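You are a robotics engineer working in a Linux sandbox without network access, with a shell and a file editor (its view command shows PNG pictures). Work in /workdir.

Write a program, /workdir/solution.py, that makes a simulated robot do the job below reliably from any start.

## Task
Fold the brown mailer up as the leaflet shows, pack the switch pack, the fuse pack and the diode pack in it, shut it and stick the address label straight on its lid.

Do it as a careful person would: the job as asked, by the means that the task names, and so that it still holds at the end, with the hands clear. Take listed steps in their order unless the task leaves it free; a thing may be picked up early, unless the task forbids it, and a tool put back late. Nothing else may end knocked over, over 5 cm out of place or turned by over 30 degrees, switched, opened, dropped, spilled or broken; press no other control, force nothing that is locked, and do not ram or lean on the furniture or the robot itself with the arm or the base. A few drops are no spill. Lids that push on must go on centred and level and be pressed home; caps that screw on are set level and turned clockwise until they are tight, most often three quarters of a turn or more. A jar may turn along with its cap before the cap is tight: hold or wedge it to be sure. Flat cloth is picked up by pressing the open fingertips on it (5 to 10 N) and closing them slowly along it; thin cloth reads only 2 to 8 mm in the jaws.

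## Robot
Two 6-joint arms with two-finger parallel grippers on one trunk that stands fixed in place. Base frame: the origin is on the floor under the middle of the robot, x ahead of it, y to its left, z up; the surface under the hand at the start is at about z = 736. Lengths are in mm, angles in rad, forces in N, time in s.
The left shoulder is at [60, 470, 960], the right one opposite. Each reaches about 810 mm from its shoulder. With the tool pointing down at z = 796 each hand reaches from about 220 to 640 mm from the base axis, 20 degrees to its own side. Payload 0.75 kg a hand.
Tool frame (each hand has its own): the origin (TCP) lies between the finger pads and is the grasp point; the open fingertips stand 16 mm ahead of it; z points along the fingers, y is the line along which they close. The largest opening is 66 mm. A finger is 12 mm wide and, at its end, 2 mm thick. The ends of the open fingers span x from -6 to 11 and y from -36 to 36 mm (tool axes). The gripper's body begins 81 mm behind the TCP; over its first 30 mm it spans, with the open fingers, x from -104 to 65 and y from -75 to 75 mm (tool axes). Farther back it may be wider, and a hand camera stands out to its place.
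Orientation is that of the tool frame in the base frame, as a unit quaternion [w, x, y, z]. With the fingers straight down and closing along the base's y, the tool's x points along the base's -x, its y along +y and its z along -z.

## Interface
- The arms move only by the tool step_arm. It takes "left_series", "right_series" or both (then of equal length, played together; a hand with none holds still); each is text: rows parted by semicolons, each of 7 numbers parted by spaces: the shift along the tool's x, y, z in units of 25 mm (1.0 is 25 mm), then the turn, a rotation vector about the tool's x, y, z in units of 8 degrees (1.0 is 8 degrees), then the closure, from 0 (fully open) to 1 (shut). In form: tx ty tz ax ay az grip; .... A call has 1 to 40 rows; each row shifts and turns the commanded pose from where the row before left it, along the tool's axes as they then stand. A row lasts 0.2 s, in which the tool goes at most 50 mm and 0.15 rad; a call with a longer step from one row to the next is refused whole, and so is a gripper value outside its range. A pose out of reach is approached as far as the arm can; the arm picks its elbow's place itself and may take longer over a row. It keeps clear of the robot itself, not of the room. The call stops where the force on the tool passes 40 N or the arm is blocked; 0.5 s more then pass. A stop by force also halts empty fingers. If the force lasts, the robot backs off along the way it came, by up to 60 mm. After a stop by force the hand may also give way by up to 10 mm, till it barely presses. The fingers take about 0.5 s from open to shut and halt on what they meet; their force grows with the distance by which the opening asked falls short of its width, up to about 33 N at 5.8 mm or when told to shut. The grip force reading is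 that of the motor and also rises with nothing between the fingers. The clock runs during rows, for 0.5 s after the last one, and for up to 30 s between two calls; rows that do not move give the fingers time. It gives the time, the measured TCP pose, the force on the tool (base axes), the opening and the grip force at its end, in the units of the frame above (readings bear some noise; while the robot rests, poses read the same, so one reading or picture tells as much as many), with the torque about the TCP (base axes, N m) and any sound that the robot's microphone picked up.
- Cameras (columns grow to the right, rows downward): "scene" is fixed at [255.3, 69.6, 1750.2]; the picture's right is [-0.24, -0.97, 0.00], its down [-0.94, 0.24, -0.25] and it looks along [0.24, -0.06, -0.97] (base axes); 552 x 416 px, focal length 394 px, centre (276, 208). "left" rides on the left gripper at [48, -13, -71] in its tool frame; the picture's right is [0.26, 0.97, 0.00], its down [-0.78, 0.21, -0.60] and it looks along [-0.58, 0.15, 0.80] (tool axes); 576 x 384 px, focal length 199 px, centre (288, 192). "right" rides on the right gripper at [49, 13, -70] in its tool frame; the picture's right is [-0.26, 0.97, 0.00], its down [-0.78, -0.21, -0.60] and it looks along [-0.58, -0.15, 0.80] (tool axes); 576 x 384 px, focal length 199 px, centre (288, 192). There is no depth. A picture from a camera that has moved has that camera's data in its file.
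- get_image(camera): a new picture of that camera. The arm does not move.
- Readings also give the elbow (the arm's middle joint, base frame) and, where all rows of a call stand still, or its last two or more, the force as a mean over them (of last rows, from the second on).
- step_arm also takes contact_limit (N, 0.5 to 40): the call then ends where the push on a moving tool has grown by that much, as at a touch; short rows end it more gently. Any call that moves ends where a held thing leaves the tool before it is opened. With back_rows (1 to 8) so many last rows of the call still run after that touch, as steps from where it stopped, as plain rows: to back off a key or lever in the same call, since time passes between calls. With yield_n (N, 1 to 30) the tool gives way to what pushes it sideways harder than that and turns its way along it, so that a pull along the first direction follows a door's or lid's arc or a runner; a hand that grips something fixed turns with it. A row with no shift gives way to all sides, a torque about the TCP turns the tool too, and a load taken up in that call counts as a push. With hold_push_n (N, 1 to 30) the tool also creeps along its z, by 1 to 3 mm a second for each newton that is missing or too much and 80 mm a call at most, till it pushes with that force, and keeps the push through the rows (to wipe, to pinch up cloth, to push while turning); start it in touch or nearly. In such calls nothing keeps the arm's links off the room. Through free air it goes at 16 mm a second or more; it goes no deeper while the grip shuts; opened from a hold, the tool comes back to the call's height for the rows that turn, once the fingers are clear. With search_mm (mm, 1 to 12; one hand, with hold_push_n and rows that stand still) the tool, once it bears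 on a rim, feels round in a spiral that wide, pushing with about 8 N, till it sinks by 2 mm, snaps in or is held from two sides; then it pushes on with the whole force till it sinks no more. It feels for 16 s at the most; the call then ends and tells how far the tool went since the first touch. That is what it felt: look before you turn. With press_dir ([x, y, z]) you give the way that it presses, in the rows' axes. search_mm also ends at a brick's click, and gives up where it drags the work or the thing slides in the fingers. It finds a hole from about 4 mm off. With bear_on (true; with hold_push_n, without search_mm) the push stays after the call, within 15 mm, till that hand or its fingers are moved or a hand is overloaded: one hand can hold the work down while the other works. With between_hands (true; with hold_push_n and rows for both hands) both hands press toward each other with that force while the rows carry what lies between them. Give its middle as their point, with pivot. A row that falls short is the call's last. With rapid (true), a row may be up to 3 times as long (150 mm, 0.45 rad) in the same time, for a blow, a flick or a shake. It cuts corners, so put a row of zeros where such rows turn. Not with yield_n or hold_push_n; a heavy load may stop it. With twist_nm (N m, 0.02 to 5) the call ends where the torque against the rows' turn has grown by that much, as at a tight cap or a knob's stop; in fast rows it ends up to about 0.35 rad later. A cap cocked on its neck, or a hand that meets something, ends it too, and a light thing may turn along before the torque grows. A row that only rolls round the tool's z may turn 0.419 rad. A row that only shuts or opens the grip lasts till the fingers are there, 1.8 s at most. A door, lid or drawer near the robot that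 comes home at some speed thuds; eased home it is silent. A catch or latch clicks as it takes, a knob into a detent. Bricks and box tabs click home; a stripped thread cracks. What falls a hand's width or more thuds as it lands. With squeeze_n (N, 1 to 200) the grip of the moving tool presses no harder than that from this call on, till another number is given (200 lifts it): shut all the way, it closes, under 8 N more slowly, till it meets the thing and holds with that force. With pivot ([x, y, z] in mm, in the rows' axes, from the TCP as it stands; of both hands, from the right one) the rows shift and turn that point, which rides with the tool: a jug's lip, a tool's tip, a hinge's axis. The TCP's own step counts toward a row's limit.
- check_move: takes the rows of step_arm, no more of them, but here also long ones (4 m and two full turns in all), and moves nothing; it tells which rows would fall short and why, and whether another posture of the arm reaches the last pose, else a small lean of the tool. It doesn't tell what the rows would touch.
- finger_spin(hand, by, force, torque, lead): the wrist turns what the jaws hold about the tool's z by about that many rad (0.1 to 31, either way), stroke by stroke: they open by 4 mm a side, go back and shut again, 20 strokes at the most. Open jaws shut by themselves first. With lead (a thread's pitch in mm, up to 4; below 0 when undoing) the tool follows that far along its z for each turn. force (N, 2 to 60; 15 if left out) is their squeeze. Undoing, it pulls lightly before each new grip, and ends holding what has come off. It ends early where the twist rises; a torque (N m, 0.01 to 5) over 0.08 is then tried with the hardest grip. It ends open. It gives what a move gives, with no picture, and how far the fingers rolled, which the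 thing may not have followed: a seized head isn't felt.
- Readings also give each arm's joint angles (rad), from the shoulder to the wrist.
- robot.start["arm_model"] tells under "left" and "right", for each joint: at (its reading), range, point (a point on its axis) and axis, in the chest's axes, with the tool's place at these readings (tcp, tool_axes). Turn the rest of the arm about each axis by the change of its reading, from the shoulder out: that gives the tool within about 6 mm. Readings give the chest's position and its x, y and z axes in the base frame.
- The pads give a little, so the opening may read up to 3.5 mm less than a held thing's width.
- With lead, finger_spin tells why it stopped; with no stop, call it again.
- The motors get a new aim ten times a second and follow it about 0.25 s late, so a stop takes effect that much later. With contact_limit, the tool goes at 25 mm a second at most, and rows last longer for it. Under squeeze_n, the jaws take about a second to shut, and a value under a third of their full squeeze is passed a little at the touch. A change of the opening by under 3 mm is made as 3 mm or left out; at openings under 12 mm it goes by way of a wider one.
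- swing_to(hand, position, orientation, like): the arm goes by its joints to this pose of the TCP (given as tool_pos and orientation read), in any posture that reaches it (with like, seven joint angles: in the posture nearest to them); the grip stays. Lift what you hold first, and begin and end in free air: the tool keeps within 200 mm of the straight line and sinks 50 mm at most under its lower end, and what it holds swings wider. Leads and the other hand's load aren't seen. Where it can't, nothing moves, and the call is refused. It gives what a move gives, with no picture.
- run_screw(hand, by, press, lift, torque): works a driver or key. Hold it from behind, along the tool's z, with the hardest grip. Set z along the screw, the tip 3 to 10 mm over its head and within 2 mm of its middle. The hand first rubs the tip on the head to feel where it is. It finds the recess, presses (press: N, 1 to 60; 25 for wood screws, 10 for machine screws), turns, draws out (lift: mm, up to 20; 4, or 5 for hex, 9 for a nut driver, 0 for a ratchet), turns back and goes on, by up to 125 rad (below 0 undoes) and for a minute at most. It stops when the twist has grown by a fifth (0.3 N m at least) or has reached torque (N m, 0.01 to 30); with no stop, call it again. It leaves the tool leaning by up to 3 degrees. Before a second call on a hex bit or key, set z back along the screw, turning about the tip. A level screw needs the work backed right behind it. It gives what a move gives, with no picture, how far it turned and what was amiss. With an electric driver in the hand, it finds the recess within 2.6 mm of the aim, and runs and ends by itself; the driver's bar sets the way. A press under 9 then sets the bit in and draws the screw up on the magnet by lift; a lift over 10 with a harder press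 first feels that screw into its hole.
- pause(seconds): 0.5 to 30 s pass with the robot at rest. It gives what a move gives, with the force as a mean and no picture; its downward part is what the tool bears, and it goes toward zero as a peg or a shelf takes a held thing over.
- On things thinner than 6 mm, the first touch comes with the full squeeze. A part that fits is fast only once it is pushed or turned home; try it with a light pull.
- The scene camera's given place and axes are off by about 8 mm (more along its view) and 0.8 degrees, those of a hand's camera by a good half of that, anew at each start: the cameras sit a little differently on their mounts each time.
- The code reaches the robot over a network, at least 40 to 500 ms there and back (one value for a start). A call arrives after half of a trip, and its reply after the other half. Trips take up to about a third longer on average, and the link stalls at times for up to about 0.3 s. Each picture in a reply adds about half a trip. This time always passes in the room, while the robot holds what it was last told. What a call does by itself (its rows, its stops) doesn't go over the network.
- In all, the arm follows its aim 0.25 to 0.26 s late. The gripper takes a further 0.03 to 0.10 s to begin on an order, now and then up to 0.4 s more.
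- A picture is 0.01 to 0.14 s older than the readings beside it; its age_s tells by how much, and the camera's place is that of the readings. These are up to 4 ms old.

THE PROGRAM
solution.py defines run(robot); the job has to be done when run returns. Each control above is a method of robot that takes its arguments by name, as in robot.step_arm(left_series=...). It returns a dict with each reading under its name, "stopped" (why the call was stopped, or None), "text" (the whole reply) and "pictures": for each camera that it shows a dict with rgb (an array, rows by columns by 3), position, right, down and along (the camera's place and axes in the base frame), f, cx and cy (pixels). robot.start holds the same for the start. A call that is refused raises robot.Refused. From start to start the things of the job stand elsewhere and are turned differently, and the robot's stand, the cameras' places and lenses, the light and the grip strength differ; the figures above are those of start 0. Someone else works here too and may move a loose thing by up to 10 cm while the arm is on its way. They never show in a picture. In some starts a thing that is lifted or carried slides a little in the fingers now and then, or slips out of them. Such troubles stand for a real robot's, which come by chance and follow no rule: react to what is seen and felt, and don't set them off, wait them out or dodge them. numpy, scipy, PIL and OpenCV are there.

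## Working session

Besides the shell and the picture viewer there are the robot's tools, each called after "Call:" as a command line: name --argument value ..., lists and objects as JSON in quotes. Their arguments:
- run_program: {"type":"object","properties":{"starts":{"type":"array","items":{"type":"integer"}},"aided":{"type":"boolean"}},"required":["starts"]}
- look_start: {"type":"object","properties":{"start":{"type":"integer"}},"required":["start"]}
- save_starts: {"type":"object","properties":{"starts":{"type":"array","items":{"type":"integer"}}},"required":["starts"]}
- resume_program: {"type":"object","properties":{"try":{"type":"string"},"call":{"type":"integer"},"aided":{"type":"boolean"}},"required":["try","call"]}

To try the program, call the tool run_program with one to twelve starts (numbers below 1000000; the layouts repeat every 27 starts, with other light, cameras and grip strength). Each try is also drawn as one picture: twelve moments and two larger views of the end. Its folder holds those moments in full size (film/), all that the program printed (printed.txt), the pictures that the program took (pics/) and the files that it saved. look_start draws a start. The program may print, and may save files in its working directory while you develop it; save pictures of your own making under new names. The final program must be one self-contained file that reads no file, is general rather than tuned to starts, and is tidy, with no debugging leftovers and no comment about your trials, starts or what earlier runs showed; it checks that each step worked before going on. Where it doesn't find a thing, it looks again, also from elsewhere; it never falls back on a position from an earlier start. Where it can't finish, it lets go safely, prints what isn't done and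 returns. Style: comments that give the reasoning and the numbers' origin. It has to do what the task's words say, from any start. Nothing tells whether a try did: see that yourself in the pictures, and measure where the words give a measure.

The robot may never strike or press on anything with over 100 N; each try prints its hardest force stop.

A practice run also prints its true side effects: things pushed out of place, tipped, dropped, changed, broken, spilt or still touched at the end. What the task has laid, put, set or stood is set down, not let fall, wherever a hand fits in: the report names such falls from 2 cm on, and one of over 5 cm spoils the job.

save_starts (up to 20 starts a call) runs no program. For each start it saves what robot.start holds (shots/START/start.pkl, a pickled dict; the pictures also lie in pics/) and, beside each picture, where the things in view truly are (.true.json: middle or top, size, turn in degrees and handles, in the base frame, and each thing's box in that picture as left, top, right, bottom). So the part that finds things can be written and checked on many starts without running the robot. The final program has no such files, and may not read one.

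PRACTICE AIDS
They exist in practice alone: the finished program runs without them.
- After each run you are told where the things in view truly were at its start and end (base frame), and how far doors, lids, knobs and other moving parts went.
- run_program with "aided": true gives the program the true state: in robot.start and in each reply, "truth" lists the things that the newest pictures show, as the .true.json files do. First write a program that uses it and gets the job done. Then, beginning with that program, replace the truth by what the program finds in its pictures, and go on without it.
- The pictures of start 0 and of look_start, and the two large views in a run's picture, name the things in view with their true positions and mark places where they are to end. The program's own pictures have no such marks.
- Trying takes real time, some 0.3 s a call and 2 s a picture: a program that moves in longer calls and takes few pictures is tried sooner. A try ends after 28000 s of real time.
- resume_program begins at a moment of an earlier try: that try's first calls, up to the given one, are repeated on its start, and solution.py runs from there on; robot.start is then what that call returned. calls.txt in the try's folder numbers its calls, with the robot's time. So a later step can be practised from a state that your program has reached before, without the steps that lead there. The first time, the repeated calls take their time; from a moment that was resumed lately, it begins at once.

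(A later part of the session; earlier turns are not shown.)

```bash
cd /workdir && cat dev/hooks.py dev/aid.py dev/x_back.py dev/x_scoop.py go.sh all.sh lg.sh dev/tr2.py; python3 dev/tr2.py 056_start0 62 70 l
```

```text
# ---- development hooks (not part of the final program) ----
import pickle, time, os, sys, traceback, json
np.set_printoptions(suppress=True, linewidth=220, precision=1)
SHORT={'front wall':'F','back wall':'B','right front ear':'RFe','right back ear':'RBe','left front ear':'LFe','left back ear':'LBe','right outer wall':'Ro','right wall top':'Rt','right inner wall':'Ri','left outer wall':'Lo','left wall top':'Lt','left inner wall':'Li','lid':'lid','right wing':'Rw','left wing':'Lw','tuck':'tuck'}
def tname(n): return 'brown mailer '+{'tuck':'tuck flap','right wing':'right lid wing','left wing':'left lid wing'}.get(n,n)
def astr(A): return ' '.join(f'{SHORT[k]}{v:.0f}' for k,v in A.items() if k in SHORT and abs(v)>1.5)
B=None
class Spy:
    def __init__(s,robot,n=0):
        s.r=robot; s.start=robot.start; s.Refused=robot.Refused; s.n=n; s.truth={}; s.fresh={}; s.f=open('log.txt','w',buffering=1); s.pk=open('log.pkl','wb'); s.t=0; s.t0=time.time(); s.note(robot.start)
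        global SPY; SPY=s
    def note(s,r):
        s.fresh={t['name']:t for t in r.get('truth') or []}; s.truth.update(s.fresh); s.t=r.get('time',s.t)
    def __getattr__(s,k):
        if k.startswith('__'): raise AttributeError(k)
        def call(**kw):
            r=getattr(s.r,k)(**kw); s.n+=1; s.note(r)
            e={a:b for a,b in r.items() if a!='pictures'}; e.update(n=s.n,call=k,camera=kw.get('camera'),cmd=B and {a.name:(a.sent,a.q,a.sense,a.push,a.zero,a.trim,a.foot,a.mount) for a in B.rig.arms},mailer=B and B.mailer and (B.mailer.pose,B.mailer.angles),true=(s.truth.get('brown mailer'),s.angles()))
            pickle.dump(e,s.pk); s.pk.flush()
            if r.get('stopped'): log('STOP',r['stopped'][:150])
            for l in r.get('text','').split('\n'):
                if 'sound' in l or 'short' in l: log('  >>',l[:200])
            return r
        return call
    def angles(s): return {n:s.truth[tname(n)]['now'] for n in NAMES if tname(n) in s.truth}
    def tstr(s):
        m=s.truth.get('brown mailer')
        return (f"M{[int(v) for v in m['centre']]}/{m['yaw']:.0f}/{m['tilt']:.0f} " if m else '')+astr(s.angles())
def log(*a): print(SPY.n,f'{SPY.t:.0f}s',*a,file=SPY.f)
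def save(b,tag):
    rig=b.rig
    st=dict(n=SPY.n,truth=SPY.truth,arms=[dict(a.__dict__) for a in rig.arms],rig={k:v for k,v in rig.__dict__.items() if k not in('robot','left','right','arms')},
            pose=b.mailer.pose,angles=b.mailer.angles,room=b.room.__dict__,rest={k:v for k,v in b.__dict__.items() if k not in('rig','mailer','room')})
    import gzip; pickle.dump(st,gzip.open(f'state_{SPY.n}.gz','wb',1)); log('SAVED',tag)
def load(b):
    """resume: find the saved state whose readings equal robot.start"""
    import gzip,glob
    me=os.getcwd().split('_')[-1]
    for f in [os.environ['STATE']] if 'STATE' in os.environ else [f for f in open('/workdir/dev/resume.txt').read().split() if f.split('/')[0].split('_')[-1]==me]:
        st=pickle.load(gzip.open(f'/workdir/runs/{f}.gz' if '/' in f else f'/workdir/mock/{f}.gz'))
        if all(norm(np.subtract(st['arms'][0]['reply'][k],SPY.start[k]))<3 for k in('left_tool_pos','right_tool_pos')) and abs(st['arms'][0]['reply']['time']-SPY.start['time'])<10: break
    else: raise SystemExit('no state matches')
    SPY.n=st['n']; SPY.truth={**st['truth'],**SPY.truth}
    for a,d in zip(b.rig.arms,st['arms']): a.habits=np.zeros((2,6)); a.__dict__.update(d)
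    b.rig.__dict__.update(st['rig']); b.mailer=Mailer(st['pose'],st['angles']); b.room=Room.__new__(Room); b.room.__dict__.update(st['room']); b.__dict__.update(st['rest'])
def ps(p): return f'({p[0,3]:.1f},{p[1,3]:.1f})/{yaw_of(p):.1f}'
def wstr(p):
    w=p.stroke.ways; a=w.axes[p.way]; z=-a[:3,2]; az=heading(z); el=np.degrees(np.arcsin(np.clip(z[2],-1,1))); r=-yaw_of(inverse(leaning(az,el,0))@a)%360
    return f'{p.arm.name[0].upper()}@{w.spot[p.way].round().astype(int).tolist()} az{az:.0f} el{el:.0f} r{r:.0f} f{w.follow[p.way]}'.replace(', ',',')
def tipm(b,arm,finger=0,gap=OPEN): return apply(inverse(b.mailer.pose)@arm.tool(),fingertip(finger,gap))
def fm(b,arm): return rotate(inverse(b.mailer.pose),arm.reading('wrist_force')).round()
def trace(cls,name,show):
    f=getattr(cls,name)
    def g(self,*a,**k):
        r=f(self,*a,**k); t=show(self,r,*a,**k)
        if t: log(name,t)
        return r
    setattr(cls,name,g)
_view=Rig.view
def _aided_view(self,arm=None):
    v=_view(self,arm)
    if B.mailer is not None: B.mailer=B.mailer.bent(SPY.angles())
    return v
Rig.view=_aided_view
LAST=[0]; OUT=[{}]
def show_look(b,r,*a):
    t=SPY.tstr().replace(', ',',')
    if t!=LAST[0] and not any(x.push.any() for x in b.rig.arms): LAST[0]=t; return f'{ps(b.mailer.pose)} {t}'
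trace(Bench,'look',show_look)
trace(Handler,'drag',lambda b,r,parts,track:ps(track[-1]))
trace(Handler,'engage',lambda b,r,*a:' '.join(map(wstr,r)))
def begin(robot,cls):
    global B
    if robot.start['time']>1:
        B=b=cls.__new__(cls); b.rig=Rig.__new__(Rig); b.rig.robot=Spy(robot); b.rig.left,b.rig.right=b.rig.arms=[Arm.__new__(Arm) for _ in range(2)]; load(b)
    else:
        B=b=cls(Spy(robot))
        b.rig.move(*[Path(a).through(joint_line(a.q,PARKED)) for a in b.rig.arms])
        log('scatter',b.calibrate(),ps(b.mailer.pose),b.rig.table_z,SPY.tstr()); save(b,'cal')
    return b
def run(robot):
    try: main(robot)
    except Exception: log(' < '.join(f'{f.name}:{f.lineno}' for f in traceback.extract_tb(sys.exc_info()[2])[::-1]),repr(sys.exc_info()[1]))
    raise SystemExit('test')
trace(Handler,'tow',lambda b,r,parts,track:wstr(parts[0])+ps(track[-1]))
def steps(b,STEPS,tries=2):
    for i,(t,tog,out,done) in enumerate(STEPS):
      for k in range(tries+1):
        if done(b.mailer.angles): break
        if k==tries: return
        def later():
            s=b.shape.bent(out)
            for t,_,o,_ in STEPS[i+1:]: yield t(s); s=s.bent(o)
        OUT[0]=out; task=t(b.shape); log('step',i,[len(k.ways.cost) for k in task.strokes])
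        try:
            parts=b.engage(task,later(),tog)
            b.perform(parts); b.look(*[p.arm for p in parts]); save(b,'')
        except Setback as e: log('SETBACK',i,e); b.recover()
    log('DONE')
def fine(name,rows=8):
    """log the true angles every few rows of this method"""
    f=getattr(Handler,name)
    def g(b,*a,**k):
        global CALL_ROWS
        CALL_ROWS=rows; take=Rig.take; seen=[SPY.angles()]; o=[]
        def t(s,r):
            take(s,r); A=SPY.angles(); d={n:v for n,v in A.items() if abs(v-seen[0].get(n,0))>2.5}
            if d: seen[0].update(d); m=SPY.truth['brown mailer']; o.append(' '.join(f'{SHORT[k]}{v:.0f}' for k,v in d.items())+(f" T{m['tilt']:.0f}" if m['tilt']>1.5 else ''))
        Rig.take=t
        try: return f(b,*a,**k)
        finally:
            CALL_ROWS=40; Rig.take=take
            if o: log(name,'|'.join(o))
    setattr(Handler,name,g)
STEPS=[(raise_front_wall,0,{'front wall':28},lambda A:A['front wall']>16),
 (lambda s:crease_front_wall(s,146),0,{'front wall':85},lambda A:A['front wall']>60),
 (raise_tuck,0,{'tuck':22},lambda A:A['tuck']>13 or A['back wall']>20),
 (lift_lid,0,{'back wall':42},lambda A:A['back wall']>25),
 (lambda s:crease_back_wall(s,150),0,{'back wall':85},lambda A:A['back wall']>60)]
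for d in SIDES:
    STEPS+=[(lambda s,d=d,e=e:fold_ear(s,d,e),0,{f'{d} {e} ear':90},lambda A,n=f'{d} {e} ear':A[n]>78) for e in ('back','front')]
    sl=lambda A,d=d:sum(A[n] for n in side_angles(d,0,0,0))
    STEPS+=[(lambda s,d=d:raise_side(s,d),0,side_angles(d,0,3,27),lambda A,sl=sl:sl(A)>18),
      (lambda s,d=d:roll_side(s,d),0,side_angles(d,46,28,30),lambda A,sl=sl:sl(A)>75),
      (lambda s,d=d:lock_side(s,d),0,side_angles(d,90,90,90),lambda A,sl=sl:sl(A)>255)]
def main(robot):
    fine('perform',8)
    steps(begin(robot,Handler),STEPS)
ROWS=[]
def wedging(shape,name,along,els,gap,goal=10):
    panel=PANELS[name]
    def keys_for(shape,ways):
        def key(a,off=0):
            bent=shape.bent({name:a}); p=apply(bent.frame[name],ways.spot)+off*panel.outward
            return Key(touching(ways.axes,ways.finger,gap,p,-Z),gap,bent,(name,))
        ks=[key(0,3)]+[key(a) for a in (0,goal,25,40,55)]
        return [backed_off(ks[0],20,20),*ks]
    return Stroke(shape,scooping(name,spots_on(name,flap_length(name),along,.6),(0,),els),keys_for)
def series(b,name,el,gap,r,n,full):
    rig=b.rig; u=r.uniform; Q=PANELS[name]
    st=wedging(b.shape,name,(-35,35) if name=='front wall' else (-25,0,25),[el],gap)
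    st.ways.cost[:]=u(0,3,len(st.ways.cost))
    hold=pressing(b.shape,[(x,y,CARD) for x in(-115,-35,35,115) for y in (0,83) if (abs(x)<80 or y==0) and (np.array([x,y,0])-Q.hinge)@Q.outward<-30])
    parts=b.engage(Task([st,hold],lambda a,c:(abs((a-c)@hinge_axis(name))/50)**4)); part=parts[0]; arm=part.arm; f=part.stroke.ways.finger[part.way]; tip=fingertip(f,gap)
    for k in range(n):
        P,N,speed=u(6,18),u(-3,4),r.choice([10,50]); o={}
        out=rotate(b.mailer.pose,Q.outward); hover,land,edge,up,*more=b.keys(part)
        def rec(k):
            e=tipm(b,arm,f,gap)
            tau=(backward(arm.shoulder,arm.sent)-backward(arm.shoulder,arm.reported())+SAG*sum(arm.torques(l,p*Z,-w*Z) for l,p,w in WEIGHTS))*STIFFNESS
            F=np.linalg.lstsq(np.array([arm.torques(6,TIP,v) for v in (np.cross(out,Z),-out,-Z)]).T,tau,rcond=None)[0]
            o.update({n+k:float(v) for n,v in dict(a=SPY.angles().get(name,-9),z=e[2],e=(e-Q.hinge)@Q.outward-flap_length(name),l=e@hinge_axis(name),Fl=F[0],Fi=F[1],Fn=F[2],g=arm.reading('gripper_width')).items()})
        b.press(parts[1:],22)
        rig.move(Path(arm).line(shift(6*Z)@land.tool,60).wait()); rig.settle(arm,within=2)
        rig.move(Path(arm).line(land.tool,15).wait(.4,push=-3*Z)); rec('0')
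        off=shift((apply(arm.tool(),tip)-apply(land.tool,tip))*Z); arm.trim[:3]=0
        rig.move(Path(arm).line(off@edge.tool,15,push=-N*Z-P*out/2).wait(.4,push=-N*Z-P*out)); rec('1')
        rig.move(Path(arm).wait(push=-P*out).line(off@up.tool,speed)); rec('2')
        if full and k==n-1:
            for key,t in zip(more,(25,40,55)): rig.move(Path(arm).line(off@key.tool,40,push=-P*(out*cosd(t)+Z*sind(t)))); log('FULL',t,SPY.tstr())
            rig.move(Path(arm).wait(.4,push=NO_PUSH).by(20*out+20*Z)); b.lift_off(parts[1].arm)
        else: rig.move(Path(arm).line(off@shift(2*Z)@edge.tool,60,push=NO_PUSH).by(10*out).line(hover.tool),Path(parts[1].arm).wait(.8).wait(push=NO_PUSH).by(15*Z))
        a=part.stroke.ways.axes[part.way]; c=apply(edge.tool,tip); was=b.mailer.pose; b.look(arm,parts[1].arm)
        ROWS.append(dict(o,name=name,el=el,gap=gap,P=P,N=N,speed=speed,arm=arm.name,az=round(abs(wrap(heading(-a[:3,2])-heading(Q.outward)))),moved=float(Stations.apart(was,b.mailer.pose)),s2=0,
            radial=float(unit((c-arm.shoulder)*LEVEL)@out),reach=float(norm((c-arm.shoulder)*LEVEL))))
        pickle.dump(ROWS,open('rows.pkl','wb'))
def main(robot):
    b=begin(robot,Handler); r=np.random.default_rng(int(b.mailer.pose[0,3]))
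    for name in ('front wall','right inner wall','tuck'):
        for el,gap in ((84,OPEN),(70,OPEN),(78,OPEN)):
            try: series(b,name,el,gap,r,1 if 'MOCK' in globals() else 5,el==78)
            except Setback as e: log(e); b.recover()
#!/bin/bash
# go.sh tail state : build and dry-run
cd /workdir; [ -n "$2" ] && echo "${@:2}" > dev/resume.txt; python3 build.py dev/aid.py dev/$1.py && python3 dev/mock.py | tail -${N:-14} | cut -c1-200
#!/bin/bash
# all.sh tail [layouts]: mock over layouts
cd /workdir; python3 build.py dev/aid.py dev/$1.py || exit; L=${@:2}; [ -z "$L" ] && L=$(seq 0 26)
export OMP_NUM_THREADS=1 OPENBLAS_NUM_THREADS=1
echo $L | tr ' ' '\n' | xargs -P2 -I{} sh -c 'timeout 500 python3 dev/mock.py {} >/dev/null 2>&1'
for s in $L; do f=/tmp/mock/$s/log.txt; if grep -q DONE $f; then echo -n "$s:d$(grep -c drag $f)t$(grep -c tow $f)s$(grep -c SETB $f) "; else echo -n "$s:FAIL[$(tail -1 $f | cut -d" " -f3- | sed "s/SETBACK //;s/there is no place.*/place/;s/the arms find no hold.*/hold/" | cut -c1-150)] "; fi; done
#!/bin/bash
# lg.sh [run prefix]: logs of the last run
cd /workdir/runs; p=${1:-$(ls | tail -1 | cut -c1-3)}; for d in $p*; do echo "== $d"; grep -v SAVED $d/log.txt | tail -${N:-40} | cut -c1-${W:-170}; echo states $(grep SAVED $d/log.txt | cut -d' ' -f1); done
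import sys,pickle; sys.path.insert(0,'/workdir'); from lib import *
f=open(f'/workdir/runs/{sys.argv[1]}/log.pkl','rb'); a,b=map(int,sys.argv[2:4]); arm={'l':'left','r':'right'}[sys.argv[4]]
np.set_printoptions(suppress=True,precision=1,linewidth=200)
while True:
    try: e=pickle.load(f)
    except EOFError: break
    if a<=e['n']<=b and 'time' in e and arm+'_tool_pos' in e:
        sent,q,sense,push,zero,trim,foot,mount=e['cmd'][arm]; S=SHOULDER[arm]
        rep=pose_of(Rotation.from_quat(np.roll(e[arm+'_orientation'],-1)).as_matrix(),e[arm+'_tool_pos']); qm=backward(S,rep)+zero
        M=inverse(e['mailer'][0]); T=M@foot@forward(S,qm); C=M@foot@forward(S,q); g=e[arm+'_gripper_width']; t=e['true'][0]
        print(e['n'],apply(T,fingertip(1,g)),apply(T,fingertip(-1,g)),'err',apply(T,TIP)-apply(C,TIP),'dq',((qm-q)*1000).round().astype(int),'s%.0f'%e[arm+'_grip_force'],rotate(M,e[arm+'_wrist_force']).round().astype(int),[int(v) for v in t['centre'][:2]],t['yaw'])
62 [ -64.2 -125.3   40.3] [-64.1 -63.2  63. ] err [0.9 0.9 0.6] dq [ 0  2 -5 -3  2  3] s0 [ -6 -14   2] [406, -111] -129.0
63 [ -64.8 -118.8    6.2] [-64.4 -56.6  28.6] err [0.4 0.6 0.1] dq [ 0  3 -7 -4  7  9] s0 [ -4 -14   4] [406, -111] -129.0
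64 [ -65.3 -117.8    1.5] [-65.4 -55.8  24.3] err [-0.3  0.5  1. ] dq [ 0 -2  2  3 -2 -4] s0 [-1 -3  8] [406, -111] -129.0
65 [ -66.  -118.5    1.4] [-66.4 -56.7  23.6] err [-1.2 -0.3 -0.4] dq [ 1  1 -2  3  6 -6] s0 [ 2  3 -2] [406, -111] -129.0
66 [-70.5 -99.6   8.7] [-71.2 -37.9  32.3] err [ -5.8 -18.4 -82.8] dq [  -3   61  192   53 -265  -80] s0 [ -4 -13   1] [410, -114] -131.0
67 [-70.2 -92.3  40.2] [-70.9 -30.2  63. ] err [ -5.6 -10.9 -51.7] dq [   0   35  120   30 -153  -47] s0 [ -4 -12   0] [410, -114] -131.0
68 [-67.4 -82.2  93.4] [-67.4 -20.1 115.9] err [-2.4 -0.7  1.3] dq [ 5 -7  8 -4 -1  5] s0 [ 5 17 -4] [410, -114] -131.0
69 [-67.4 -82.7  93.2] [-67.5 -20.5 115.7] err [-2.4 -1.2  1.1] dq [ 4 -7  9 -4  0  5] s0 [ 5 17 -5] [410, -114] -131.0
70 [-67.3 -82.7  93.2] [-67.3 -20.5 115.7] err [-2.3 -1.2  1.1] dq [ 4 -7  9 -4  0  5] s0 [ 6 16 -4] [410, -114] -131.0
```

```bash
cd /workdir && cat src/60_bench.py && cat dev/mock.py && cat dev/st2.py | head -30
```

```text
# ---------------------------------------------------------------------------
# The bench: knowing where things are, and getting about among them
# ---------------------------------------------------------------------------

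# With these joints a hand hangs in front of its shoulder, out of the scene camera's way.
PARKED = np.array([0.0, -0.09, 1.78, 0.0, 1.45, 0.0])
# How large the errors in Arm.set_errors are expected to be, from the robot's description.
ERROR_SIZES = np.repeat([0.03, 0.03, 0.008, 4.0, 0.005, 3.0], 3)


class Bench:
    def __init__(self, robot):
        self.rig = Rig(robot)
        self.random = np.random.default_rng(0)
        self.mailer = self.room = self.label = None
        self.packs = {}  # those still on the table

    @property
    def shape(self):
        return self.mailer.at(np.eye(4))

    # Getting about

    def clearance(self, arm, joints, gap, other_balls):
        balls = arm.balls(joints, gap)
        nearest = np.minimum(self.mailer.distance(balls[..., :3]), balls[..., 2] - self.rig.table_z)
        return np.min([(nearest - balls[..., 3]).min(-1), self.room.clearance(balls),
                       balls_apart(balls, other_balls)], 0)

    def route(self, arm, goal, gap, other_balls, wanted=30.0):
        """Joints that lead to the goal and keep clear of everything, or None.  Detours
        lift the arm at the shoulder near either end and, failing that, stray at random."""
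        lift = -np.eye(6)[1]
        detours = [[]] + [[arm.q + a * lift, goal + b * lift] for a, b in
                          sorted(itertools.product((0.0, 0.12, 0.3, 0.55), repeat=2), key=sum)[1:]]
        stray = self.random.normal(size=(120, 3, 6)) * [0.2, 0.1, 0.25, 0.2, 0.2, 0.2]
        detours += [[arm.q + a + 0.15 * lift, (arm.q + goal) / 2 + b + 0.5 * lift, goal + c + 0.15 * lift]
                    for a, b, c in stray]
        best = (np.inf, None)
        for detour in detours:
            stops = [arm.q, *(np.clip(q, JOINT_LOW, JOINT_HIGH) for q in detour), goal]
            joints = np.concatenate([[arm.q]] + [joint_line(a, b) for a, b in zip(stops, stops[1:])])
            fine = ndimage.zoom(joints, (3, 1), order=1, mode='nearest')
            clear = np.min([self.clearance(arm, fine, g, other_balls) for g in {arm.gap, gap}], 0)
            # Near its ends the route cannot be much clearer than they are.
            way = np.r_[0, np.cumsum(norm(np.diff(arm.tool(fine)[:, :3, 3], axis=0)))]
            needed = np.minimum(wanted, np.minimum(clear[0] + 0.15 * way, clear[-1] + 0.15 * (way[-1] - way)))
            lack = (needed - clear).max()
            if lack < best[0] and clear.min() > min(6, clear[0] - 2, clear[-1] - 2):
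                best = (lack, joints[1:])
                if lack < 3:
                    break
        return best[1]

    def travel(self, goals, wanted=30.0):
        """Bring one or both arms to their goals, each given as (joints, opening)."""
        for order in itertools.permutations(goals):
            standing = {arm: arm.balls(arm.q, arm.gap) for arm in self.rig.arms}
            paths = []
            for arm in order:
                joints = self.route(arm, *goals[arm], standing[self.rig.other(arm)], wanted)
                if joints is None:
                    break
                standing[arm] = arm.balls(*goals[arm])
                arm.trim = np.zeros(6)  # it belonged to the old posture
                paths.append(Path(arm).through(joints, goals[arm][1], NO_PUSH).wait())
            else:
                steps = np.arange(max(len(path.rows) for path in paths))
                swept = [path.arm.balls(np.array([row.q for row in path.rows]).take(steps, 0, mode='clip'), OPEN)
                         for path in paths]
                for together in [paths] if balls_apart(swept[0], swept[-1]).min() > 25 else zip(paths):
                    self.rig.move(*together)
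                for path in paths:
                    if len(path.rows) > 4:
                        path.arm.learn()
                return
        raise Setback('there is no clear way for the arms')

    def park(self, *arms):
        self.travel({arm: (PARKED, OPEN) for arm in arms or self.rig.arms})

    def viewpoints(self, arm, target, distances, clear=40.0, elevations=(40, 88)):
        """Random postures in which the hand's camera has the target in the part
        of its picture that the fingers leave free."""
        count = 1500
        axes = leaning(*self.random.uniform([0, elevations[0], 0], [360, elevations[1], 360], (count, 3)).T)
        aim = turn(X, self.random.uniform(-25, -5, count)) @ turn(Y, self.random.uniform(-15, 15, count))
        camera = shift(target) @ axes @ shift(np.outer(self.random.uniform(*distances, count), -Z)) @ aim
        joints = arm.solve(camera @ inverse(arm.mount))
        joints = joints[(joint_margin(joints) > 0.1) & (abs(joints[:, 3]) < 1.6)]
        other = self.rig.other(arm)
        return joints[self.clearance(arm, joints, OPEN, other.balls(other.q, other.gap)) > clear]

    # Finding things

    def survey(self, view):
        """Find the packs, the label and the obstacles in a scene picture taken with the arms parked."""
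        z = self.rig.table_z
        found = {name: spot(view, name, (480, 50, z + PACK_HEIGHT), 330, range(0, 180, 10), 3) for name in PACKS}
        score, self.label = spot(view, 'label', (560, 100, z + LABEL_HEIGHT), 280, range(-175, 0, 5), 3)
        self.packs = {name: pose for name, (score, pose) in found.items()}
        self.room = Room(view, self.mailer, self.packs, self.label)

    def calibrate(self):
        """The flat blank is a target of known shape.  Pictures of it from many postures
        give each arm's errors, the table's height and the scene camera's true pose."""
        rig = self.rig
        scene = rig.view()
        score, self.mailer = search(scene, Mailer(shift([450, -130, rig.table_z])), 300, range(0, 360, 4))
        if score < 0.6:
            raise Setback('the blank is not in sight')
        self.survey(scene)
        sightings = {arm: self.sight_blank(arm) for arm in rig.arms}

        def misfit(x):
            rows = [x[4:]]
            for arm, errors in zip(rig.arms, x[4:].reshape(2, -1)):
                arm.set_errors(errors * ERROR_SIZES)
                readings, cameras, weights = sightings[arm]
                off = twist_of(inverse(lying(*x[:4]) @ cameras) @ arm.tool(readings + arm.zero) @ arm.mount)
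                rows.append(np.einsum('nij,nj->ni', weights, off).ravel())
            return np.concatenate(rows)

        first = np.r_[self.mailer.pose[:3, 3], yaw_of(self.mailer.pose), np.zeros(2 * len(ERROR_SIZES))]
        best = optimize.least_squares(misfit, first, loss='soft_l1', f_scale=2.0).x
        scatter = np.sqrt(np.mean(misfit(best) ** 2))
        for arm in rig.arms:
            arm.q = arm.joints()
        rig.table_z, self.mailer = best[2], Mailer(lying(*best[:4]))
        scene = rig.view()
        self.locate_camera(scene, 40)
        rig.scene_pose = scene.pose = self.mailer.pose @ scene.pose
        self.survey(scene)
        return scatter

    def locate_camera(self, view, spread):
        """Give the view its pose in the flat blank's frame."""
        _, seen = search(view, self.mailer, spread, yaw_of(self.mailer.pose) + np.arange(-10, 11, 2))
        view.pose = inverse(seen.pose) @ view.pose
        return fit_camera(view, Mailer())

    def sight_blank(self, arm, count=11):
        """Joint readings, camera poses in the blank's frame and their weights, from postures far apart."""
        postures = np.concatenate([self.viewpoints(arm, apply(self.mailer.pose, [x, y, 0]), (170, 330), 70, (30, 88))
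                                   for x, y in ((0, 0), (0, 140), (-80, 40), (80, 40))])
        chosen = [arm.q]
        for _ in range(count):
            apart = norm((postures[:, None] - chosen) * [3, 3, 3, 1.2, 1.5, 0.6]).min(1)
            chosen.append(postures[apart.argmax()])
        sightings, chosen = [], chosen[1:]
        while chosen:
            self.travel({arm: (chosen.pop(np.argmin(norm(np.array(chosen) - arm.q))), OPEN)}, wanted=60)
            view = self.rig.view(arm)
            information, fitting = self.locate_camera(view, 70)
            if fitting > 70:
                # The encoders' steps alone leave 1.5 mrad and 0.4 mm.
                doubt = np.linalg.inv(information) + np.diag(np.repeat([0.0015, 0.4], 3) ** 2)
                sightings.append((arm.joints() - arm.zero, view.pose, np.linalg.cholesky(np.linalg.inv(doubt)).T))
        self.park(arm)
        if len(sightings) < 6:
            raise Setback(f'the {arm.name} camera saw too little of the blank')
        return tuple(map(np.array, zip(*sightings)))

    def look(self, *arms):
        """Bring the mailer's pose up to date from the scene camera and these arms' cameras."""
        for arm in self.rig.arms:
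            arm.foot = arm.usual_foot
        views = [self.rig.view(arm) for arm in (None, *arms)]
        _, found = search(views[0], self.mailer, 130, yaw_of(self.mailer.pose) + np.arange(-30, 31, 3))
        if norm(found.pose[:3, 3] - self.mailer.pose[:3, 3]) > 8 or abs(yaw_of(inverse(found.pose) @ self.mailer.pose)) > 4:
            self.mailer = found
        self.mailer, _ = fit_mailer(views[:1], self.mailer, (5, 3, 2))
        self.mailer, fitting = fit_mailer(views, self.mailer)
        # What is left of an arm's errors in this posture shows in how far its camera had to give.
        for arm, view in zip(arms, views[1:]):
            arm.foot = view.pose @ inverse(arm.tool() @ arm.mount) @ arm.foot
        return fitting
"""dry run of solution.py from a saved state, without physics or pictures: python3 dev/mock.py [state]"""
import sys,os,gzip,pickle; sys.path.insert(0,'/workdir')
os.makedirs('/tmp/mock',exist_ok=True); os.chdir('/tmp/mock')
import solution as S, numpy as np
f=sys.argv[1] if len(sys.argv)>1 else open('/workdir/dev/resume.txt').read().split()[0]
st=pickle.load(gzip.open(f'/workdir/runs/{f}.gz' if '/' in f else f'/workdir/mock/{f}.gz'))
d='/tmp/mock/'+f.replace('/','_'); os.makedirs(d,exist_ok=True); os.chdir(d)
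os.environ['STATE']=f
class R:
    start=st['arms'][0]['reply']; Refused=KeyError
def move(self,*paths,**k):
    for p in paths:
        if p.rows:
            for r in p.rows: p.arm.command(r)
    S.SPY.t+=.2*max([len(p.rows) for p in paths],default=0)+1; S.SPY.n+=1
S.Rig.move=move; S.Rig.settle=lambda *a,**k:None; S.Rig.pause=lambda *a:None; S.Arm.joints=lambda s:s.q
S.Bench.look=lambda s,*a,**k:None; S.MOCK=True; S.save=lambda *a:None
_perf=S.Handler.perform
def after(f):
    def g(b,parts,*a,**k):
        keys=b.keys(parts[0]); A=dict(b.mailer.angles); r=f(b,parts,*a,**k)
        if b.mailer.angles==A:
            b.mailer=b.mailer.bent(S.OUT[0])
        return r
    return g
S.Handler.perform=after(_perf)
try: S.run(R)
except SystemExit: pass
print(open('log.txt').read(),end='')
import pickle,glob,sys,numpy as np
R=[dict(r,start=int(f.split('start')[1].split('/')[0])) for f in glob.glob(f'/workdir/runs/{sys.argv[1]}*/rows.pkl') for r in pickle.load(open(f,'rb')) if 'a2' in r]
for r in R: r['ok']=r['a2']>7 or (r['a2']==-9 and r['s2']>4); r['slid']=r['g0']-r['e0']-r['g1']
import collections
G=collections.defaultdict(list)
for r in R: G[r['start'],r['name'],r['arm']].append(r)
for k,v in sorted(G.items()):
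    m=lambda n:np.median([r[n] for r in v])
    print(k,sum(r['ok'] for r in v),len(v),*[f'{n}={m(n):.1f}' for n in 'radial reach slid Fl1 Fi1 Fn1 Fl2 Fi2 Fn2 e0 h1'.split()],'s/S %.2f'%np.median([r['s1']/r['S'] for r in v]), 'noslid',sum(r['slid']<2.5 for r in v))
def tab(R,key,f,n=6):
    v=np.array([key(r) for r in R]); y=np.array([f(r) for r in R],float)
    print(len(R),*[f'{v[i].mean():.2f}:{y[i].mean():.2f}' for i in np.array_split(np.argsort(v),n)])
T=[r for r in R if abs(r['radial'])<.5]; Q=[r for r in R if abs(r['radial'])>=.5]
print('slide vs S/N'); 
for S in T,Q: tab(S,lambda r:r['S']/r['N'],lambda r:r['slid'],8)
print('slide vs P'); 
for S in T,Q: tab(S,lambda r:r['P'],lambda r:r['slid'])
print('ok vs ratio')
ratio=lambda r:(r['Fn1']*r['h1']/60+1.2)/max(r['s1']+r['Fi1']/2,.1)
for S in T,Q: tab(S,ratio,lambda r:r['ok'],10)
print('e1 vs s1'); tab(R,lambda r:r['s1'],lambda r:r['e1'],8)
for r in sorted(T,key=ratio)[:16]: print(r['start'],r['name'][:2],*[f'{n}={r[n]:.1f}' for n in 'lean yaw N S P s1 s2 g0 g1 g2 e0 e1 e2 h1 h2 dz0 dz1 a2'.split()])
```

```bash
cd /workdir && cat > dev/x_scoop.py <<'EOF'
ROWS=[]
def wedging(shape,name,along,els,gap,goal=10):
    panel=PANELS[name]
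    def keys_for(shape,ways):
        def key(a,off=0):
            bent=shape.bent({name:a}); p=apply(bent.frame[name],ways.spot)+off*panel.outward
            return Key(touching(ways.axes,ways.finger,gap,p,-Z),gap,bent,(name,))
        ks=[key(0,3)]+[key(a) for a in (0,goal,25,40,55)]
        return [backed_off(ks[0],20,20),*ks]
    return Stroke(shape,scooping(name,spots_on(name,flap_length(name),along,.6),(0,),els),keys_for)
def series(b,name,el,gap,r,n,full):
    rig=b.rig; u=r.uniform; Q=PANELS[name]
    st=wedging(b.shape,name,(-35,35) if name=='front wall' else (-25,0,25),[el],gap)
    st.ways.cost[:]=u(0,3,len(st.ways.cost))
    hold=pressing(b.shape,on_card((25,65,105),(0,30)),force=22.)
    parts=b.engage(Task([st,hold],lambda a,c:(abs((a-c)@hinge_axis(name))/50)**4)); part=parts[0]; arm=part.arm; f=part.stroke.ways.finger[part.way]; tip=fingertip(f,gap)
    for k in range(n):
        P,N,speed=u(6,16),u(-1,4),r.choice([10,50]); o={}
        out=rotate(b.mailer.pose,Q.outward); hover,land,edge,up,*more=b.keys(part)
        def rec(k):
            e=tipm(b,arm,f,gap)
            tau=(backward(arm.shoulder,arm.sent)-backward(arm.shoulder,arm.reported())+SAG*sum(arm.torques(l,p*Z,-w*Z) for l,p,w in WEIGHTS))*STIFFNESS
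            F=np.linalg.lstsq(np.array([arm.torques(6,TIP,v) for v in (np.cross(out,Z),-out,-Z)]).T,tau,rcond=None)[0]
            o.update({n+k:float(v) for n,v in dict(a=SPY.angles().get(name,-9),z=e[2],e=(e-Q.hinge)@Q.outward-flap_length(name),l=e@hinge_axis(name),Fl=F[0],Fi=F[1],Fn=F[2],m=np.dot(SPY.truth['brown mailer']['centre'],out)).items()})
        b.take_hold(parts[1])
        rig.move(Path(arm).line(shift(6*Z)@land.tool,60).wait()); rig.settle(arm,within=2)
        rig.move(Path(arm).line(land.tool,15).wait(.4,push=-3*Z)); rec('0')
        off=shift((apply(arm.tool(),tip)-apply(land.tool,tip))*Z); arm.trim[:3]=0
        rig.move(Path(arm).line(off@edge.tool,15,push=-N*Z-P*out/2).wait(.4,push=-N*Z-P*out)); rec('1')
        rig.move(Path(arm).wait(push=-P*out).line(off@up.tool,speed)); rec('2')
        if full and k==n-1:
            for key,t in zip(more,(25,40,55)): rig.move(Path(arm).line(off@key.tool,40,push=-P*(out*cosd(t)+Z*sind(t)))); log('FULL',t,SPY.tstr())
            rig.move(Path(arm).wait(.4,push=NO_PUSH).by(20*out+20*Z)); b.lift_off(parts[1].arm)
        else: rig.move(Path(arm).line(off@shift(6*Z)@edge.tool,60,push=NO_PUSH).by(10*out).line(hover.tool),Path(parts[1].arm).wait(.8).wait(push=NO_PUSH).by(15*Z))
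        a=part.stroke.ways.axes[part.way]; c=apply(edge.tool,tip); was=b.mailer.pose; b.look(arm,parts[1].arm)
        ROWS.append(dict(o,name=name,el=el,gap=gap,P=P,N=N,speed=speed,arm=arm.name,az=round(abs(wrap(heading(-a[:3,2])-heading(Q.outward)))),moved=float(Stations.apart(was,b.mailer.pose)),s2=0,
            radial=float(unit((c-arm.shoulder)*LEVEL)@out),reach=float(norm((c-arm.shoulder)*LEVEL))))
        pickle.dump(ROWS,open('rows.pkl','wb'))
def main(robot):
    b=begin(robot,Handler); r=np.random.default_rng(int(b.mailer.pose[0,3]))
    for name in ('front wall',):
        for el,gap in ((84,OPEN),(70,OPEN),(78,OPEN)):
            try: series(b,name,el,gap,r,1 if 'MOCK' in globals() else 3,el==78)
            except Setback as e: log(e); b.recover()
EOF
./go.sh x_scoop 048_start{0,2,3,6}/state_52
cat > dev/st5.py <<'EOF'
import pickle,glob,sys,numpy as np
R=[dict(r,start=int(f.split('start')[1].split('/')[0])) for f in sorted(glob.glob(f'/workdir/runs/{sys.argv[1]}*/rows.pkl')) for r in pickle.load(open(f,'rb')) if 'a2' in r]
for r in R:
    print(r['start'],r['name'][:2],r['arm'][0],*[f'{n}{r[n]:.0f}' for n in 'el reach P N speed'.split()],'rad%.1f'%r['radial'],*[f'{n}={r[n]:.1f}' for n in 'z0 z1 e1 z2 e2 a2'.split()],'Fi %.0f %.0f Fn %.0f %.0f'%(r['Fi1'],r['Fi2'],r['Fn1'],r['Fn2']),'mv%.1f %.1f'%(r['m1']-r['m0'],r['m2']-r['m1']))
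EOF
```

```text
53 123s engage L@[-35,-114,1] az-90 el84 r90 f0 R@[-25,30,3] az60 el43 r135 f0
63 140s engage L@[-35,-114,1] az-90 el70 r90 f0 R@[-25,30,3] az60 el43 r135 f0
73 162s engage L@[-35,-114,1] az-90 el78 r270 f0 R@[-25,30,3] az60 el43 r135 f0
82 178s FULL 25 M[406, -111, 738]/-129/0 
83 179s FULL 40 M[406, -111, 738]/-129/0 
84 181s FULL 55 M[406, -111, 738]/-129/0 
```

Call:
resume_program --try "048_start0" --call 52 --aided true

```text
start 0: the program crashed; ended at 316 s after 136 calls; force stops 0; side effects: none; picture: runs/057_start0/film.png
truly, at the start (base frame, mm): brown mailer middle [406.0, -111.0, 738.0], turned -129.0 degrees; switch pack middle [404.0, 105.0, 744.0], turned 122.0 degrees; brown mailer inside top [410.0, -113.0, 739.0], turned -129.0 degrees; fuse pack middle [424.0, 185.0, 744.0], turned -158.0 degrees; diode pack middle [598.0, 109.0, 744.0], turned -28.0 degrees; address label middle [674.0, 129.0, 812.0], turned -113.0 degrees; brown mailer right front ear middle [279.0, -139.0, 738.0], turned to -0.0 degrees (shut 90.0, open 0.0); brown mailer front wall middle [342.0, -59.0, 738.0], turned to 0.0 degrees (shut 90.0, open 0.0); brown mailer right outer wall middle [334.0, -200.0, 738.0], turned to -0.0 degrees (shut 90.0, open 0.0); brown mailer right wall top middle [312.0, -228.0, 738.0], turned to -0.0 degrees (shut 90.0, open 0.0); brown mailer left front ear middle [407.0, 20.0, 738.0], turned to -0.0 degrees (shut 90.0, open 0.0); brown mailer right inner wall middle [291.0, -254.0, 738.0], turned to -0.0 degrees (shut 90.0, open 0.0); brown mailer right back ear middle [405.0, -242.0, 738.0], turned to 0.0 degrees (shut 90.0, open 0.0); brown mailer back wall middle [471.0, -163.0, 738.0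], turned to -0.0 degrees (shut 90.0, open 0.0); brown mailer left outer wall middle [479.0, -21.0, 738.0], turned to -0.0 degrees (shut 90.0, open 0.0); brown mailer left wall top middle [501.0, 6.0, 738.0], turned to -0.0 degrees (shut 90.0, open 0.0)
truly, at the end (base frame, mm): brown mailer middle [422.0, -122.0, 738.0], turned -132.0 degrees; switch pack middle [404.0, 105.0, 744.0], turned 122.0 degrees; brown mailer inside top [425.0, -125.0, 739.0], turned -132.0 degrees; fuse pack middle [424.0, 185.0, 744.0], turned -158.0 degrees; diode pack middle [598.0, 109.0, 744.0], turned -28.0 degrees; address label middle [674.0, 129.0, 812.0], turned -113.0 degrees; brown mailer back wall middle [483.0, -178.0, 738.0], turned to 0.0 degrees (shut 90.0, open 0.0); brown mailer front wall middle [361.0, -67.0, 738.0], turned to 0.2 degrees (shut 90.0, open 0.0); brown mailer left back ear middle [551.0, -101.0, 738.0], turned to 0.1 degrees (shut 90.0, open 0.0); brown mailer left front ear middle [431.0, 8.0, 738.0], turned to 0.0 degrees (shut 90.0, open 0.0); brown mailer left outer wall middle [499.0, -37.0, 738.0], turned to 0.0 degrees (shut 90.0, open 0.0); brown mailer lid middle [544.0, -233.0, 738.0], turned to -0.0 degrees (shut 90.0, open 0.0); brown mailer right back ear middle [413.0, -253.0, 738.0], turned to 0.0 degrees (shut 90.0, open 0.0); brown mailer left wall top middle [523.0, -12.0, 738.0], turned to -0.0 degrees (shut 90.0, open 0.0); brown mailer left lid wing middle [607.0, -163.0, 738.0], turned to 0.0 degrees (shut 90.0, open 0.0); brown mailer right outer wall middle [344.0, -207.0, 738.0], turned to 0.1 degrees (shut 90.0, open 0.0)
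truly, parts that move: brown mailer right front ear turns from 90 (shut) to 0 (open) degrees: -0 at the start, -0 to -0 on the way, 0 at the end; brown mailer front wall turns from 90 (shut) to 0 (open) degrees: 0 at the start, 0 to 9.6 on the way, 0.2 at the end; brown mailer right outer wall turns from 90 (shut) to 0 (open) degrees: -0 at the start, -0 to 0.1 on the way, 0.1 at the end; brown mailer right wall top turns from 90 (shut) to 0 (open) degrees: -0 at the start, -0 to -0 on the way, -0 at the end; brown mailer left front ear turns from 90 (shut) to 0 (open) degrees: -0 at the start, -0 to -0 on the way, 0 at the end; brown mailer right inner wall turns from 90 (shut) to 0 (open) degrees: -0 at the start, -0 to -0 on the way, -0 at the end; brown mailer right back ear turns from 90 (shut) to 0 (open) degrees: 0 at the start, 0 to 0 on the way, 0 at the end; brown mailer back wall turns from 90 (shut) to 0 (open) degrees: -0 at the start, -0 to -0 on the way, 0 at the end
test
```

```bash
cd /workdir && python3 dev/st5.py 057; grep FULL runs/057*/log.txt
```

```text
0 fr l el84 reach555 P10 N1 speed50 rad-0.9 z0=0.5 z1=0.8 e1=-1.5 z2=26.3 e2=-13.7 a2=-0.0 Fi 19 -2 Fn 13 -9 mv-0.8 -2.2
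0 fr l el84 reach557 P11 N-0 speed10 rad-0.9 z0=0.8 z1=1.8 e1=-1.3 z2=24.6 e2=-12.6 a2=0.0 Fi 16 -1 Fn 11 -10 mv-0.6 0.0
0 fr l el84 reach558 P7 N-0 speed10 rad-0.9 z0=0.5 z1=0.4 e1=-1.4 z2=11.7 e2=-3.1 a2=9.6 Fi 9 -8 Fn 7 -19 mv-0.8 -0.6
0 fr l el70 reach559 P10 N-0 speed50 rad-0.9 z0=0.8 z1=1.8 e1=-0.8 z2=25.8 e2=-11.3 a2=0.3 Fi 19 -3 Fn 13 -9 mv0.0 0.0
0 fr l el70 reach559 P10 N1 speed10 rad-0.9 z0=0.8 z1=1.3 e1=-0.9 z2=24.7 e2=-12.2 a2=0.8 Fi 16 -5 Fn 11 -11 mv-0.8 0.0
0 fr l el70 reach559 P14 N1 speed10 rad-0.9 z0=0.8 z1=1.9 e1=-2.3 z2=28.7 e2=-16.4 a2=1.2 Fi 20 -4 Fn 12 -11 mv-1.4 -0.8
0 fr l el78 reach561 P6 N1 speed10 rad-0.9 z0=0.7 z1=0.8 e1=-1.1 z2=9.8 e2=-1.7 a2=9.4 Fi 17 -3 Fn 13 -17 mv0.0 0.0
0 fr l el78 reach561 P14 N0 speed50 rad-0.9 z0=0.8 z1=1.2 e1=-5.8 z2=30.9 e2=-17.8 a2=0.4 Fi 13 -2 Fn 7 -10 mv-4.2 -1.4
0 fr l el78 reach567 P15 N2 speed10 rad-1.0 z0=0.8 z1=0.9 e1=-1.7 z2=30.5 e2=-19.2 a2=0.2 Fi 22 -8 Fn 13 -14 mv-1.4 -4.3
181 307s FULL 25 M[422, -122, 738]/-132/0 
182 309s FULL 40 M[422, -122, 738]/-132/0 
183 310s FULL 55 M[422, -122, 738]/-132/0 
```

```bash
cd /workdir && python3 - <<'EOF'
import pickle,glob,sys,numpy as np
R=[dict(r,start=int(f.split('start')[1].split('/')[0])) for f in sorted(glob.glob(f'/workdir/runs/053*/rows.pkl')) for r in pickle.load(open(f,'rb')) if 'a2' in r]
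for r in R:
    print(r['start'],r['name'][:2],r['arm'][0],*[f'{r[n]:.0f}' for n in 'el reach P speed'.split()],'rad%.1f'%r['radial'],*[f'{n}={r[n]:.1f}' for n in 'z1 e1 z2 e2 a2'.split()],'mv%.0f'%r['moved'])
EOF
```

```text
0 fr l 84 555 11 50 rad-0.9 z1=0.9 e1=-1.5 z2=15.9 e2=-4.0 a2=2.1 mv2
0 fr l 84 557 12 10 rad-0.9 z1=2.4 e1=-1.7 z2=19.2 e2=-4.4 a2=2.5 mv3
0 fr l 84 559 7 10 rad-0.9 z1=3.1 e1=-1.7 z2=15.1 e2=-3.2 a2=1.7 mv2
0 fr l 70 564 11 10 rad-0.9 z1=1.1 e1=-2.7 z2=19.9 e2=-7.9 a2=3.6 mv6
0 fr l 70 569 15 10 rad-0.9 z1=2.9 e1=-6.9 z2=23.1 e2=-11.1 a2=4.6 mv8
0 fr l 70 578 10 10 rad-0.9 z1=1.0 e1=-2.4 z2=14.3 e2=-4.1 a2=1.4 mv3
0 fr l 70 580 15 50 rad-0.9 z1=5.1 e1=-9.7 z2=23.6 e2=-13.5 a2=5.1 mv10
0 fr l 70 590 10 10 rad-0.9 z1=1.1 e1=-1.8 z2=20.4 e2=-8.5 a2=2.8 mv6
0 fr l 78 566 6 50 rad-1.0 z1=0.9 e1=-1.2 z2=14.7 e2=-4.4 a2=1.6 mv3
0 fr l 78 569 15 50 rad-1.0 z1=1.2 e1=-6.1 z2=7.0 e2=-7.2 a2=0.8 mv5
0 fr l 78 573 8 50 rad-1.0 z1=0.8 e1=-1.0 z2=15.0 e2=-4.4 a2=1.4 mv3
0 fr l 78 576 8 10 rad-1.0 z1=1.0 e1=-1.4 z2=13.8 e2=-2.7 a2=1.1 mv1
0 ri r 84 314 14 50 rad-1.0 z1=2.7 e1=-8.7 z2=15.9 e2=-10.6 a2=-5.3 mv10
0 ri r 84 324 8 10 rad-1.0 z1=12.6 e1=-13.9 z2=21.4 e2=-13.9 a2=0.0 mv1
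0 ri r 84 324 12 10 rad-1.0 z1=2.4 e1=-3.8 z2=15.7 e2=-8.4 a2=6.6 mv8
0 ri r 84 332 17 50 rad-1.0 z1=6.1 e1=-9.0 z2=22.8 e2=-14.4 a2=10.4 mv9
0 ri r 84 342 15 50 rad-1.0 z1=3.0 e1=-5.9 z2=19.9 e2=-12.2 a2=9.6 mv10
0 ri r 70 333 18 10 rad-0.3 z1=1.4 e1=-0.3 z2=14.6 e2=-15.2 a2=5.0 mv2
0 ri r 70 335 17 50 rad-0.3 z1=4.5 e1=-12.9 z2=17.6 e2=-16.8 a2=5.3 mv1
0 ri r 70 335 13 50 rad-0.3 z1=3.6 e1=0.9 z2=16.0 e2=-1.5 a2=6.1 mv3
0 ri r 70 336 8 50 rad-0.3 z1=3.6 e1=1.8 z2=13.6 e2=0.9 a2=4.5 mv1
0 ri r 70 337 7 10 rad-0.3 z1=1.2 e1=1.9 z2=13.6 e2=-4.0 a2=5.4 mv0
0 ri r 78 337 8 50 rad-0.3 z1=1.4 e1=2.3 z2=13.5 e2=1.1 a2=5.3 mv2
0 ri r 78 340 8 50 rad-0.3 z1=3.5 e1=1.9 z2=12.2 e2=1.2 a2=3.9 mv1
0 ri r 78 340 7 10 rad-0.3 z1=4.0 e1=1.7 z2=12.0 e2=1.1 a2=4.0 mv1
0 ri r 78 341 13 50 rad-0.3 z1=3.4 e1=1.1 z2=15.3 e2=-0.3 a2=5.9 mv2
0 ri r 78 343 8 10 rad-0.3 z1=3.3 e1=2.3 z2=13.9 e2=1.1 a2=4.8 mv1
0 tu r 84 580 13 10 rad0.7 z1=0.3 e1=-3.6 z2=8.6 e2=-7.3 a2=-0.0 mv6
0 tu r 84 574 7 50 rad0.7 z1=2.1 e1=-0.8 z2=12.2 e2=-2.6 a2=-0.0 mv2
0 tu r 84 571 8 50 rad0.6 z1=7.9 e1=-0.5 z2=15.2 e2=-2.0 a2=-0.0 mv2
0 tu r 84 568 11 10 rad0.6 z1=2.0 e1=-2.0 z2=15.6 e2=-4.2 a2=-0.0 mv4
0 tu r 84 562 13 50 rad0.6 z1=5.7 e1=-1.2 z2=13.2 e2=-4.8 a2=-0.0 mv4
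0 tu r 70 538 7 10 rad0.6 z1=0.9 e1=-1.3 z2=15.9 e2=-2.1 a2=-0.0 mv1
0 tu r 70 537 15 10 rad0.6 z1=7.6 e1=-11.0 z2=12.0 e2=-18.6 a2=0.1 mv17
0 tu r 70 528 7 10 rad0.6 z1=1.1 e1=-0.6 z2=14.3 e2=-2.3 a2=-0.0 mv2
0 tu r 70 527 10 10 rad0.6 z1=7.7 e1=-1.7 z2=13.4 e2=-9.7 a2=0.0 mv8
0 tu r 70 519 13 10 rad0.6 z1=1.3 e1=-9.7 z2=12.4 e2=-12.3 a2=0.0 mv12
0 tu r 78 555 17 10 rad0.6 z1=0.8 e1=-1.6 z2=10.5 e2=-8.0 a2=-0.3 mv6
0 tu r 78 550 9 10 rad0.6 z1=4.7 e1=-2.1 z2=14.1 e2=-4.9 a2=-0.3 mv5
0 tu r 78 544 13 50 rad0.5 z1=0.7 e1=-1.8 z2=14.6 e2=-3.1 a2=-0.3 mv2
0 tu r 78 542 16 10 rad0.5 z1=5.4 e1=-1.3 z2=13.8 e2=-4.7 a2=-0.2 mv3
0 tu r 78 540 10 10 rad0.5 z1=7.1 e1=-1.3 z2=12.2 e2=-3.8 a2=-0.2 mv7
```

```bash
cd /workdir && python3 - <<'EOF'
import pickle
for r in pickle.load(open('runs/057_start0/rows.pkl','rb')): print([r[k] for k in('a0','a1','a2')],[round(r[k],1) for k in ('l0','l1','l2')],end='; ')
EOF
python3 - <<'EOF'
s=open('/workdir/dev/x_scoop.py').read()
a=s.index("        rig.move(Path(arm).wait(push=-P*out).line(off@up.tool,speed)); rec('2')")
b=s.index("def main")
s=s[:a]+'''        def show(t):
            A=SPY.angles()[name]; e=apply(inverse(b.mailer.bent({name:A}).frame[name])@arm.tool(),tip); m=SPY.truth['brown mailer']; w=tipm(b,arm,f,gap)
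            log(t,'a',A,'h %.1f e %.1f l %.1f z %.1f'%(e[2],(e-Q.hinge)@Q.outward-flap_length(name),e[0],w[2]),m['centre'],m['tilt'],arm.reading('gripper_width'),fm(b,arm)); return e[2]
        log('P',P); show(0); rig.view(arm); rig.view(parts[1].arm)
        for t in range(2,24,2):
            p=apply(b.mailer.bent({name:t}).frame[name],part.stroke.ways.spot[part.way])
            rig.move(Path(arm).line(off@placed(edge.tool,tip,p),10,push=-P*out))
            if show(t)>5: break
            if t>5: rig.view(arm); rig.view(parts[1].arm)
        rig.move(Path(arm).wait(.4,push=NO_PUSH).by(20*out+20*Z)); b.lift_off(parts[1].arm); b.look(arm,parts[1].arm)
        if b.mailer.angles[name]>2: return
'''+'''def main(robot):
    b=begin(robot,Handler); r=np.random.default_rng(int(b.mailer.pose[0,3]))
    series(b,'front wall',70,OPEN,r,2,0)
'''
s=s.replace("P,N,speed=u(6,16),u(-1,4),r.choice([10,50])","P,N,speed=(12,7)[k],1,10")
open('/workdir/dev/x_slow.py','w').write(s)
EOF
./go.sh x_slow | tail -3
```

```text
[-0.0, 0.2, -0.0] [36.9, 38.0, 40.3]; [0.0, 0.0, 0.0] [34.9, 35.7, 40.9]; [0.0, -0.0, 9.6] [35.5, 35.5, 35.5]; [0.1, 0.1, 0.3] [35.3, 37.8, 40.4]; [0.3, 0.0, 0.8] [35.3, 37.3, 38.8]; [0.8, 0.5, 1.2] [35.0, 37.1, 41.1]; [1.2, 1.2, 9.4] [35.4, 38.1, 38.2]; [0.4, 0.2, 0.4] [35.0, 38.8, 39.8]; [0.4, 0.4, 0.2] [34.8, 36.9, 43.4]; 60 134s P 12
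60 134s 0 a 0.0 h 0.6 e -0.0 l -35.0 z 0.6 [406.0, -111.0, 738.0] 0 66.1 [-5.  8.  1.]
60 134s call:1790 < view:582 < _aided_view:1836 < series:1922 < main:1932 < run:1857 AttributeError("type object 'R' has no attribute 'get_image'")
```

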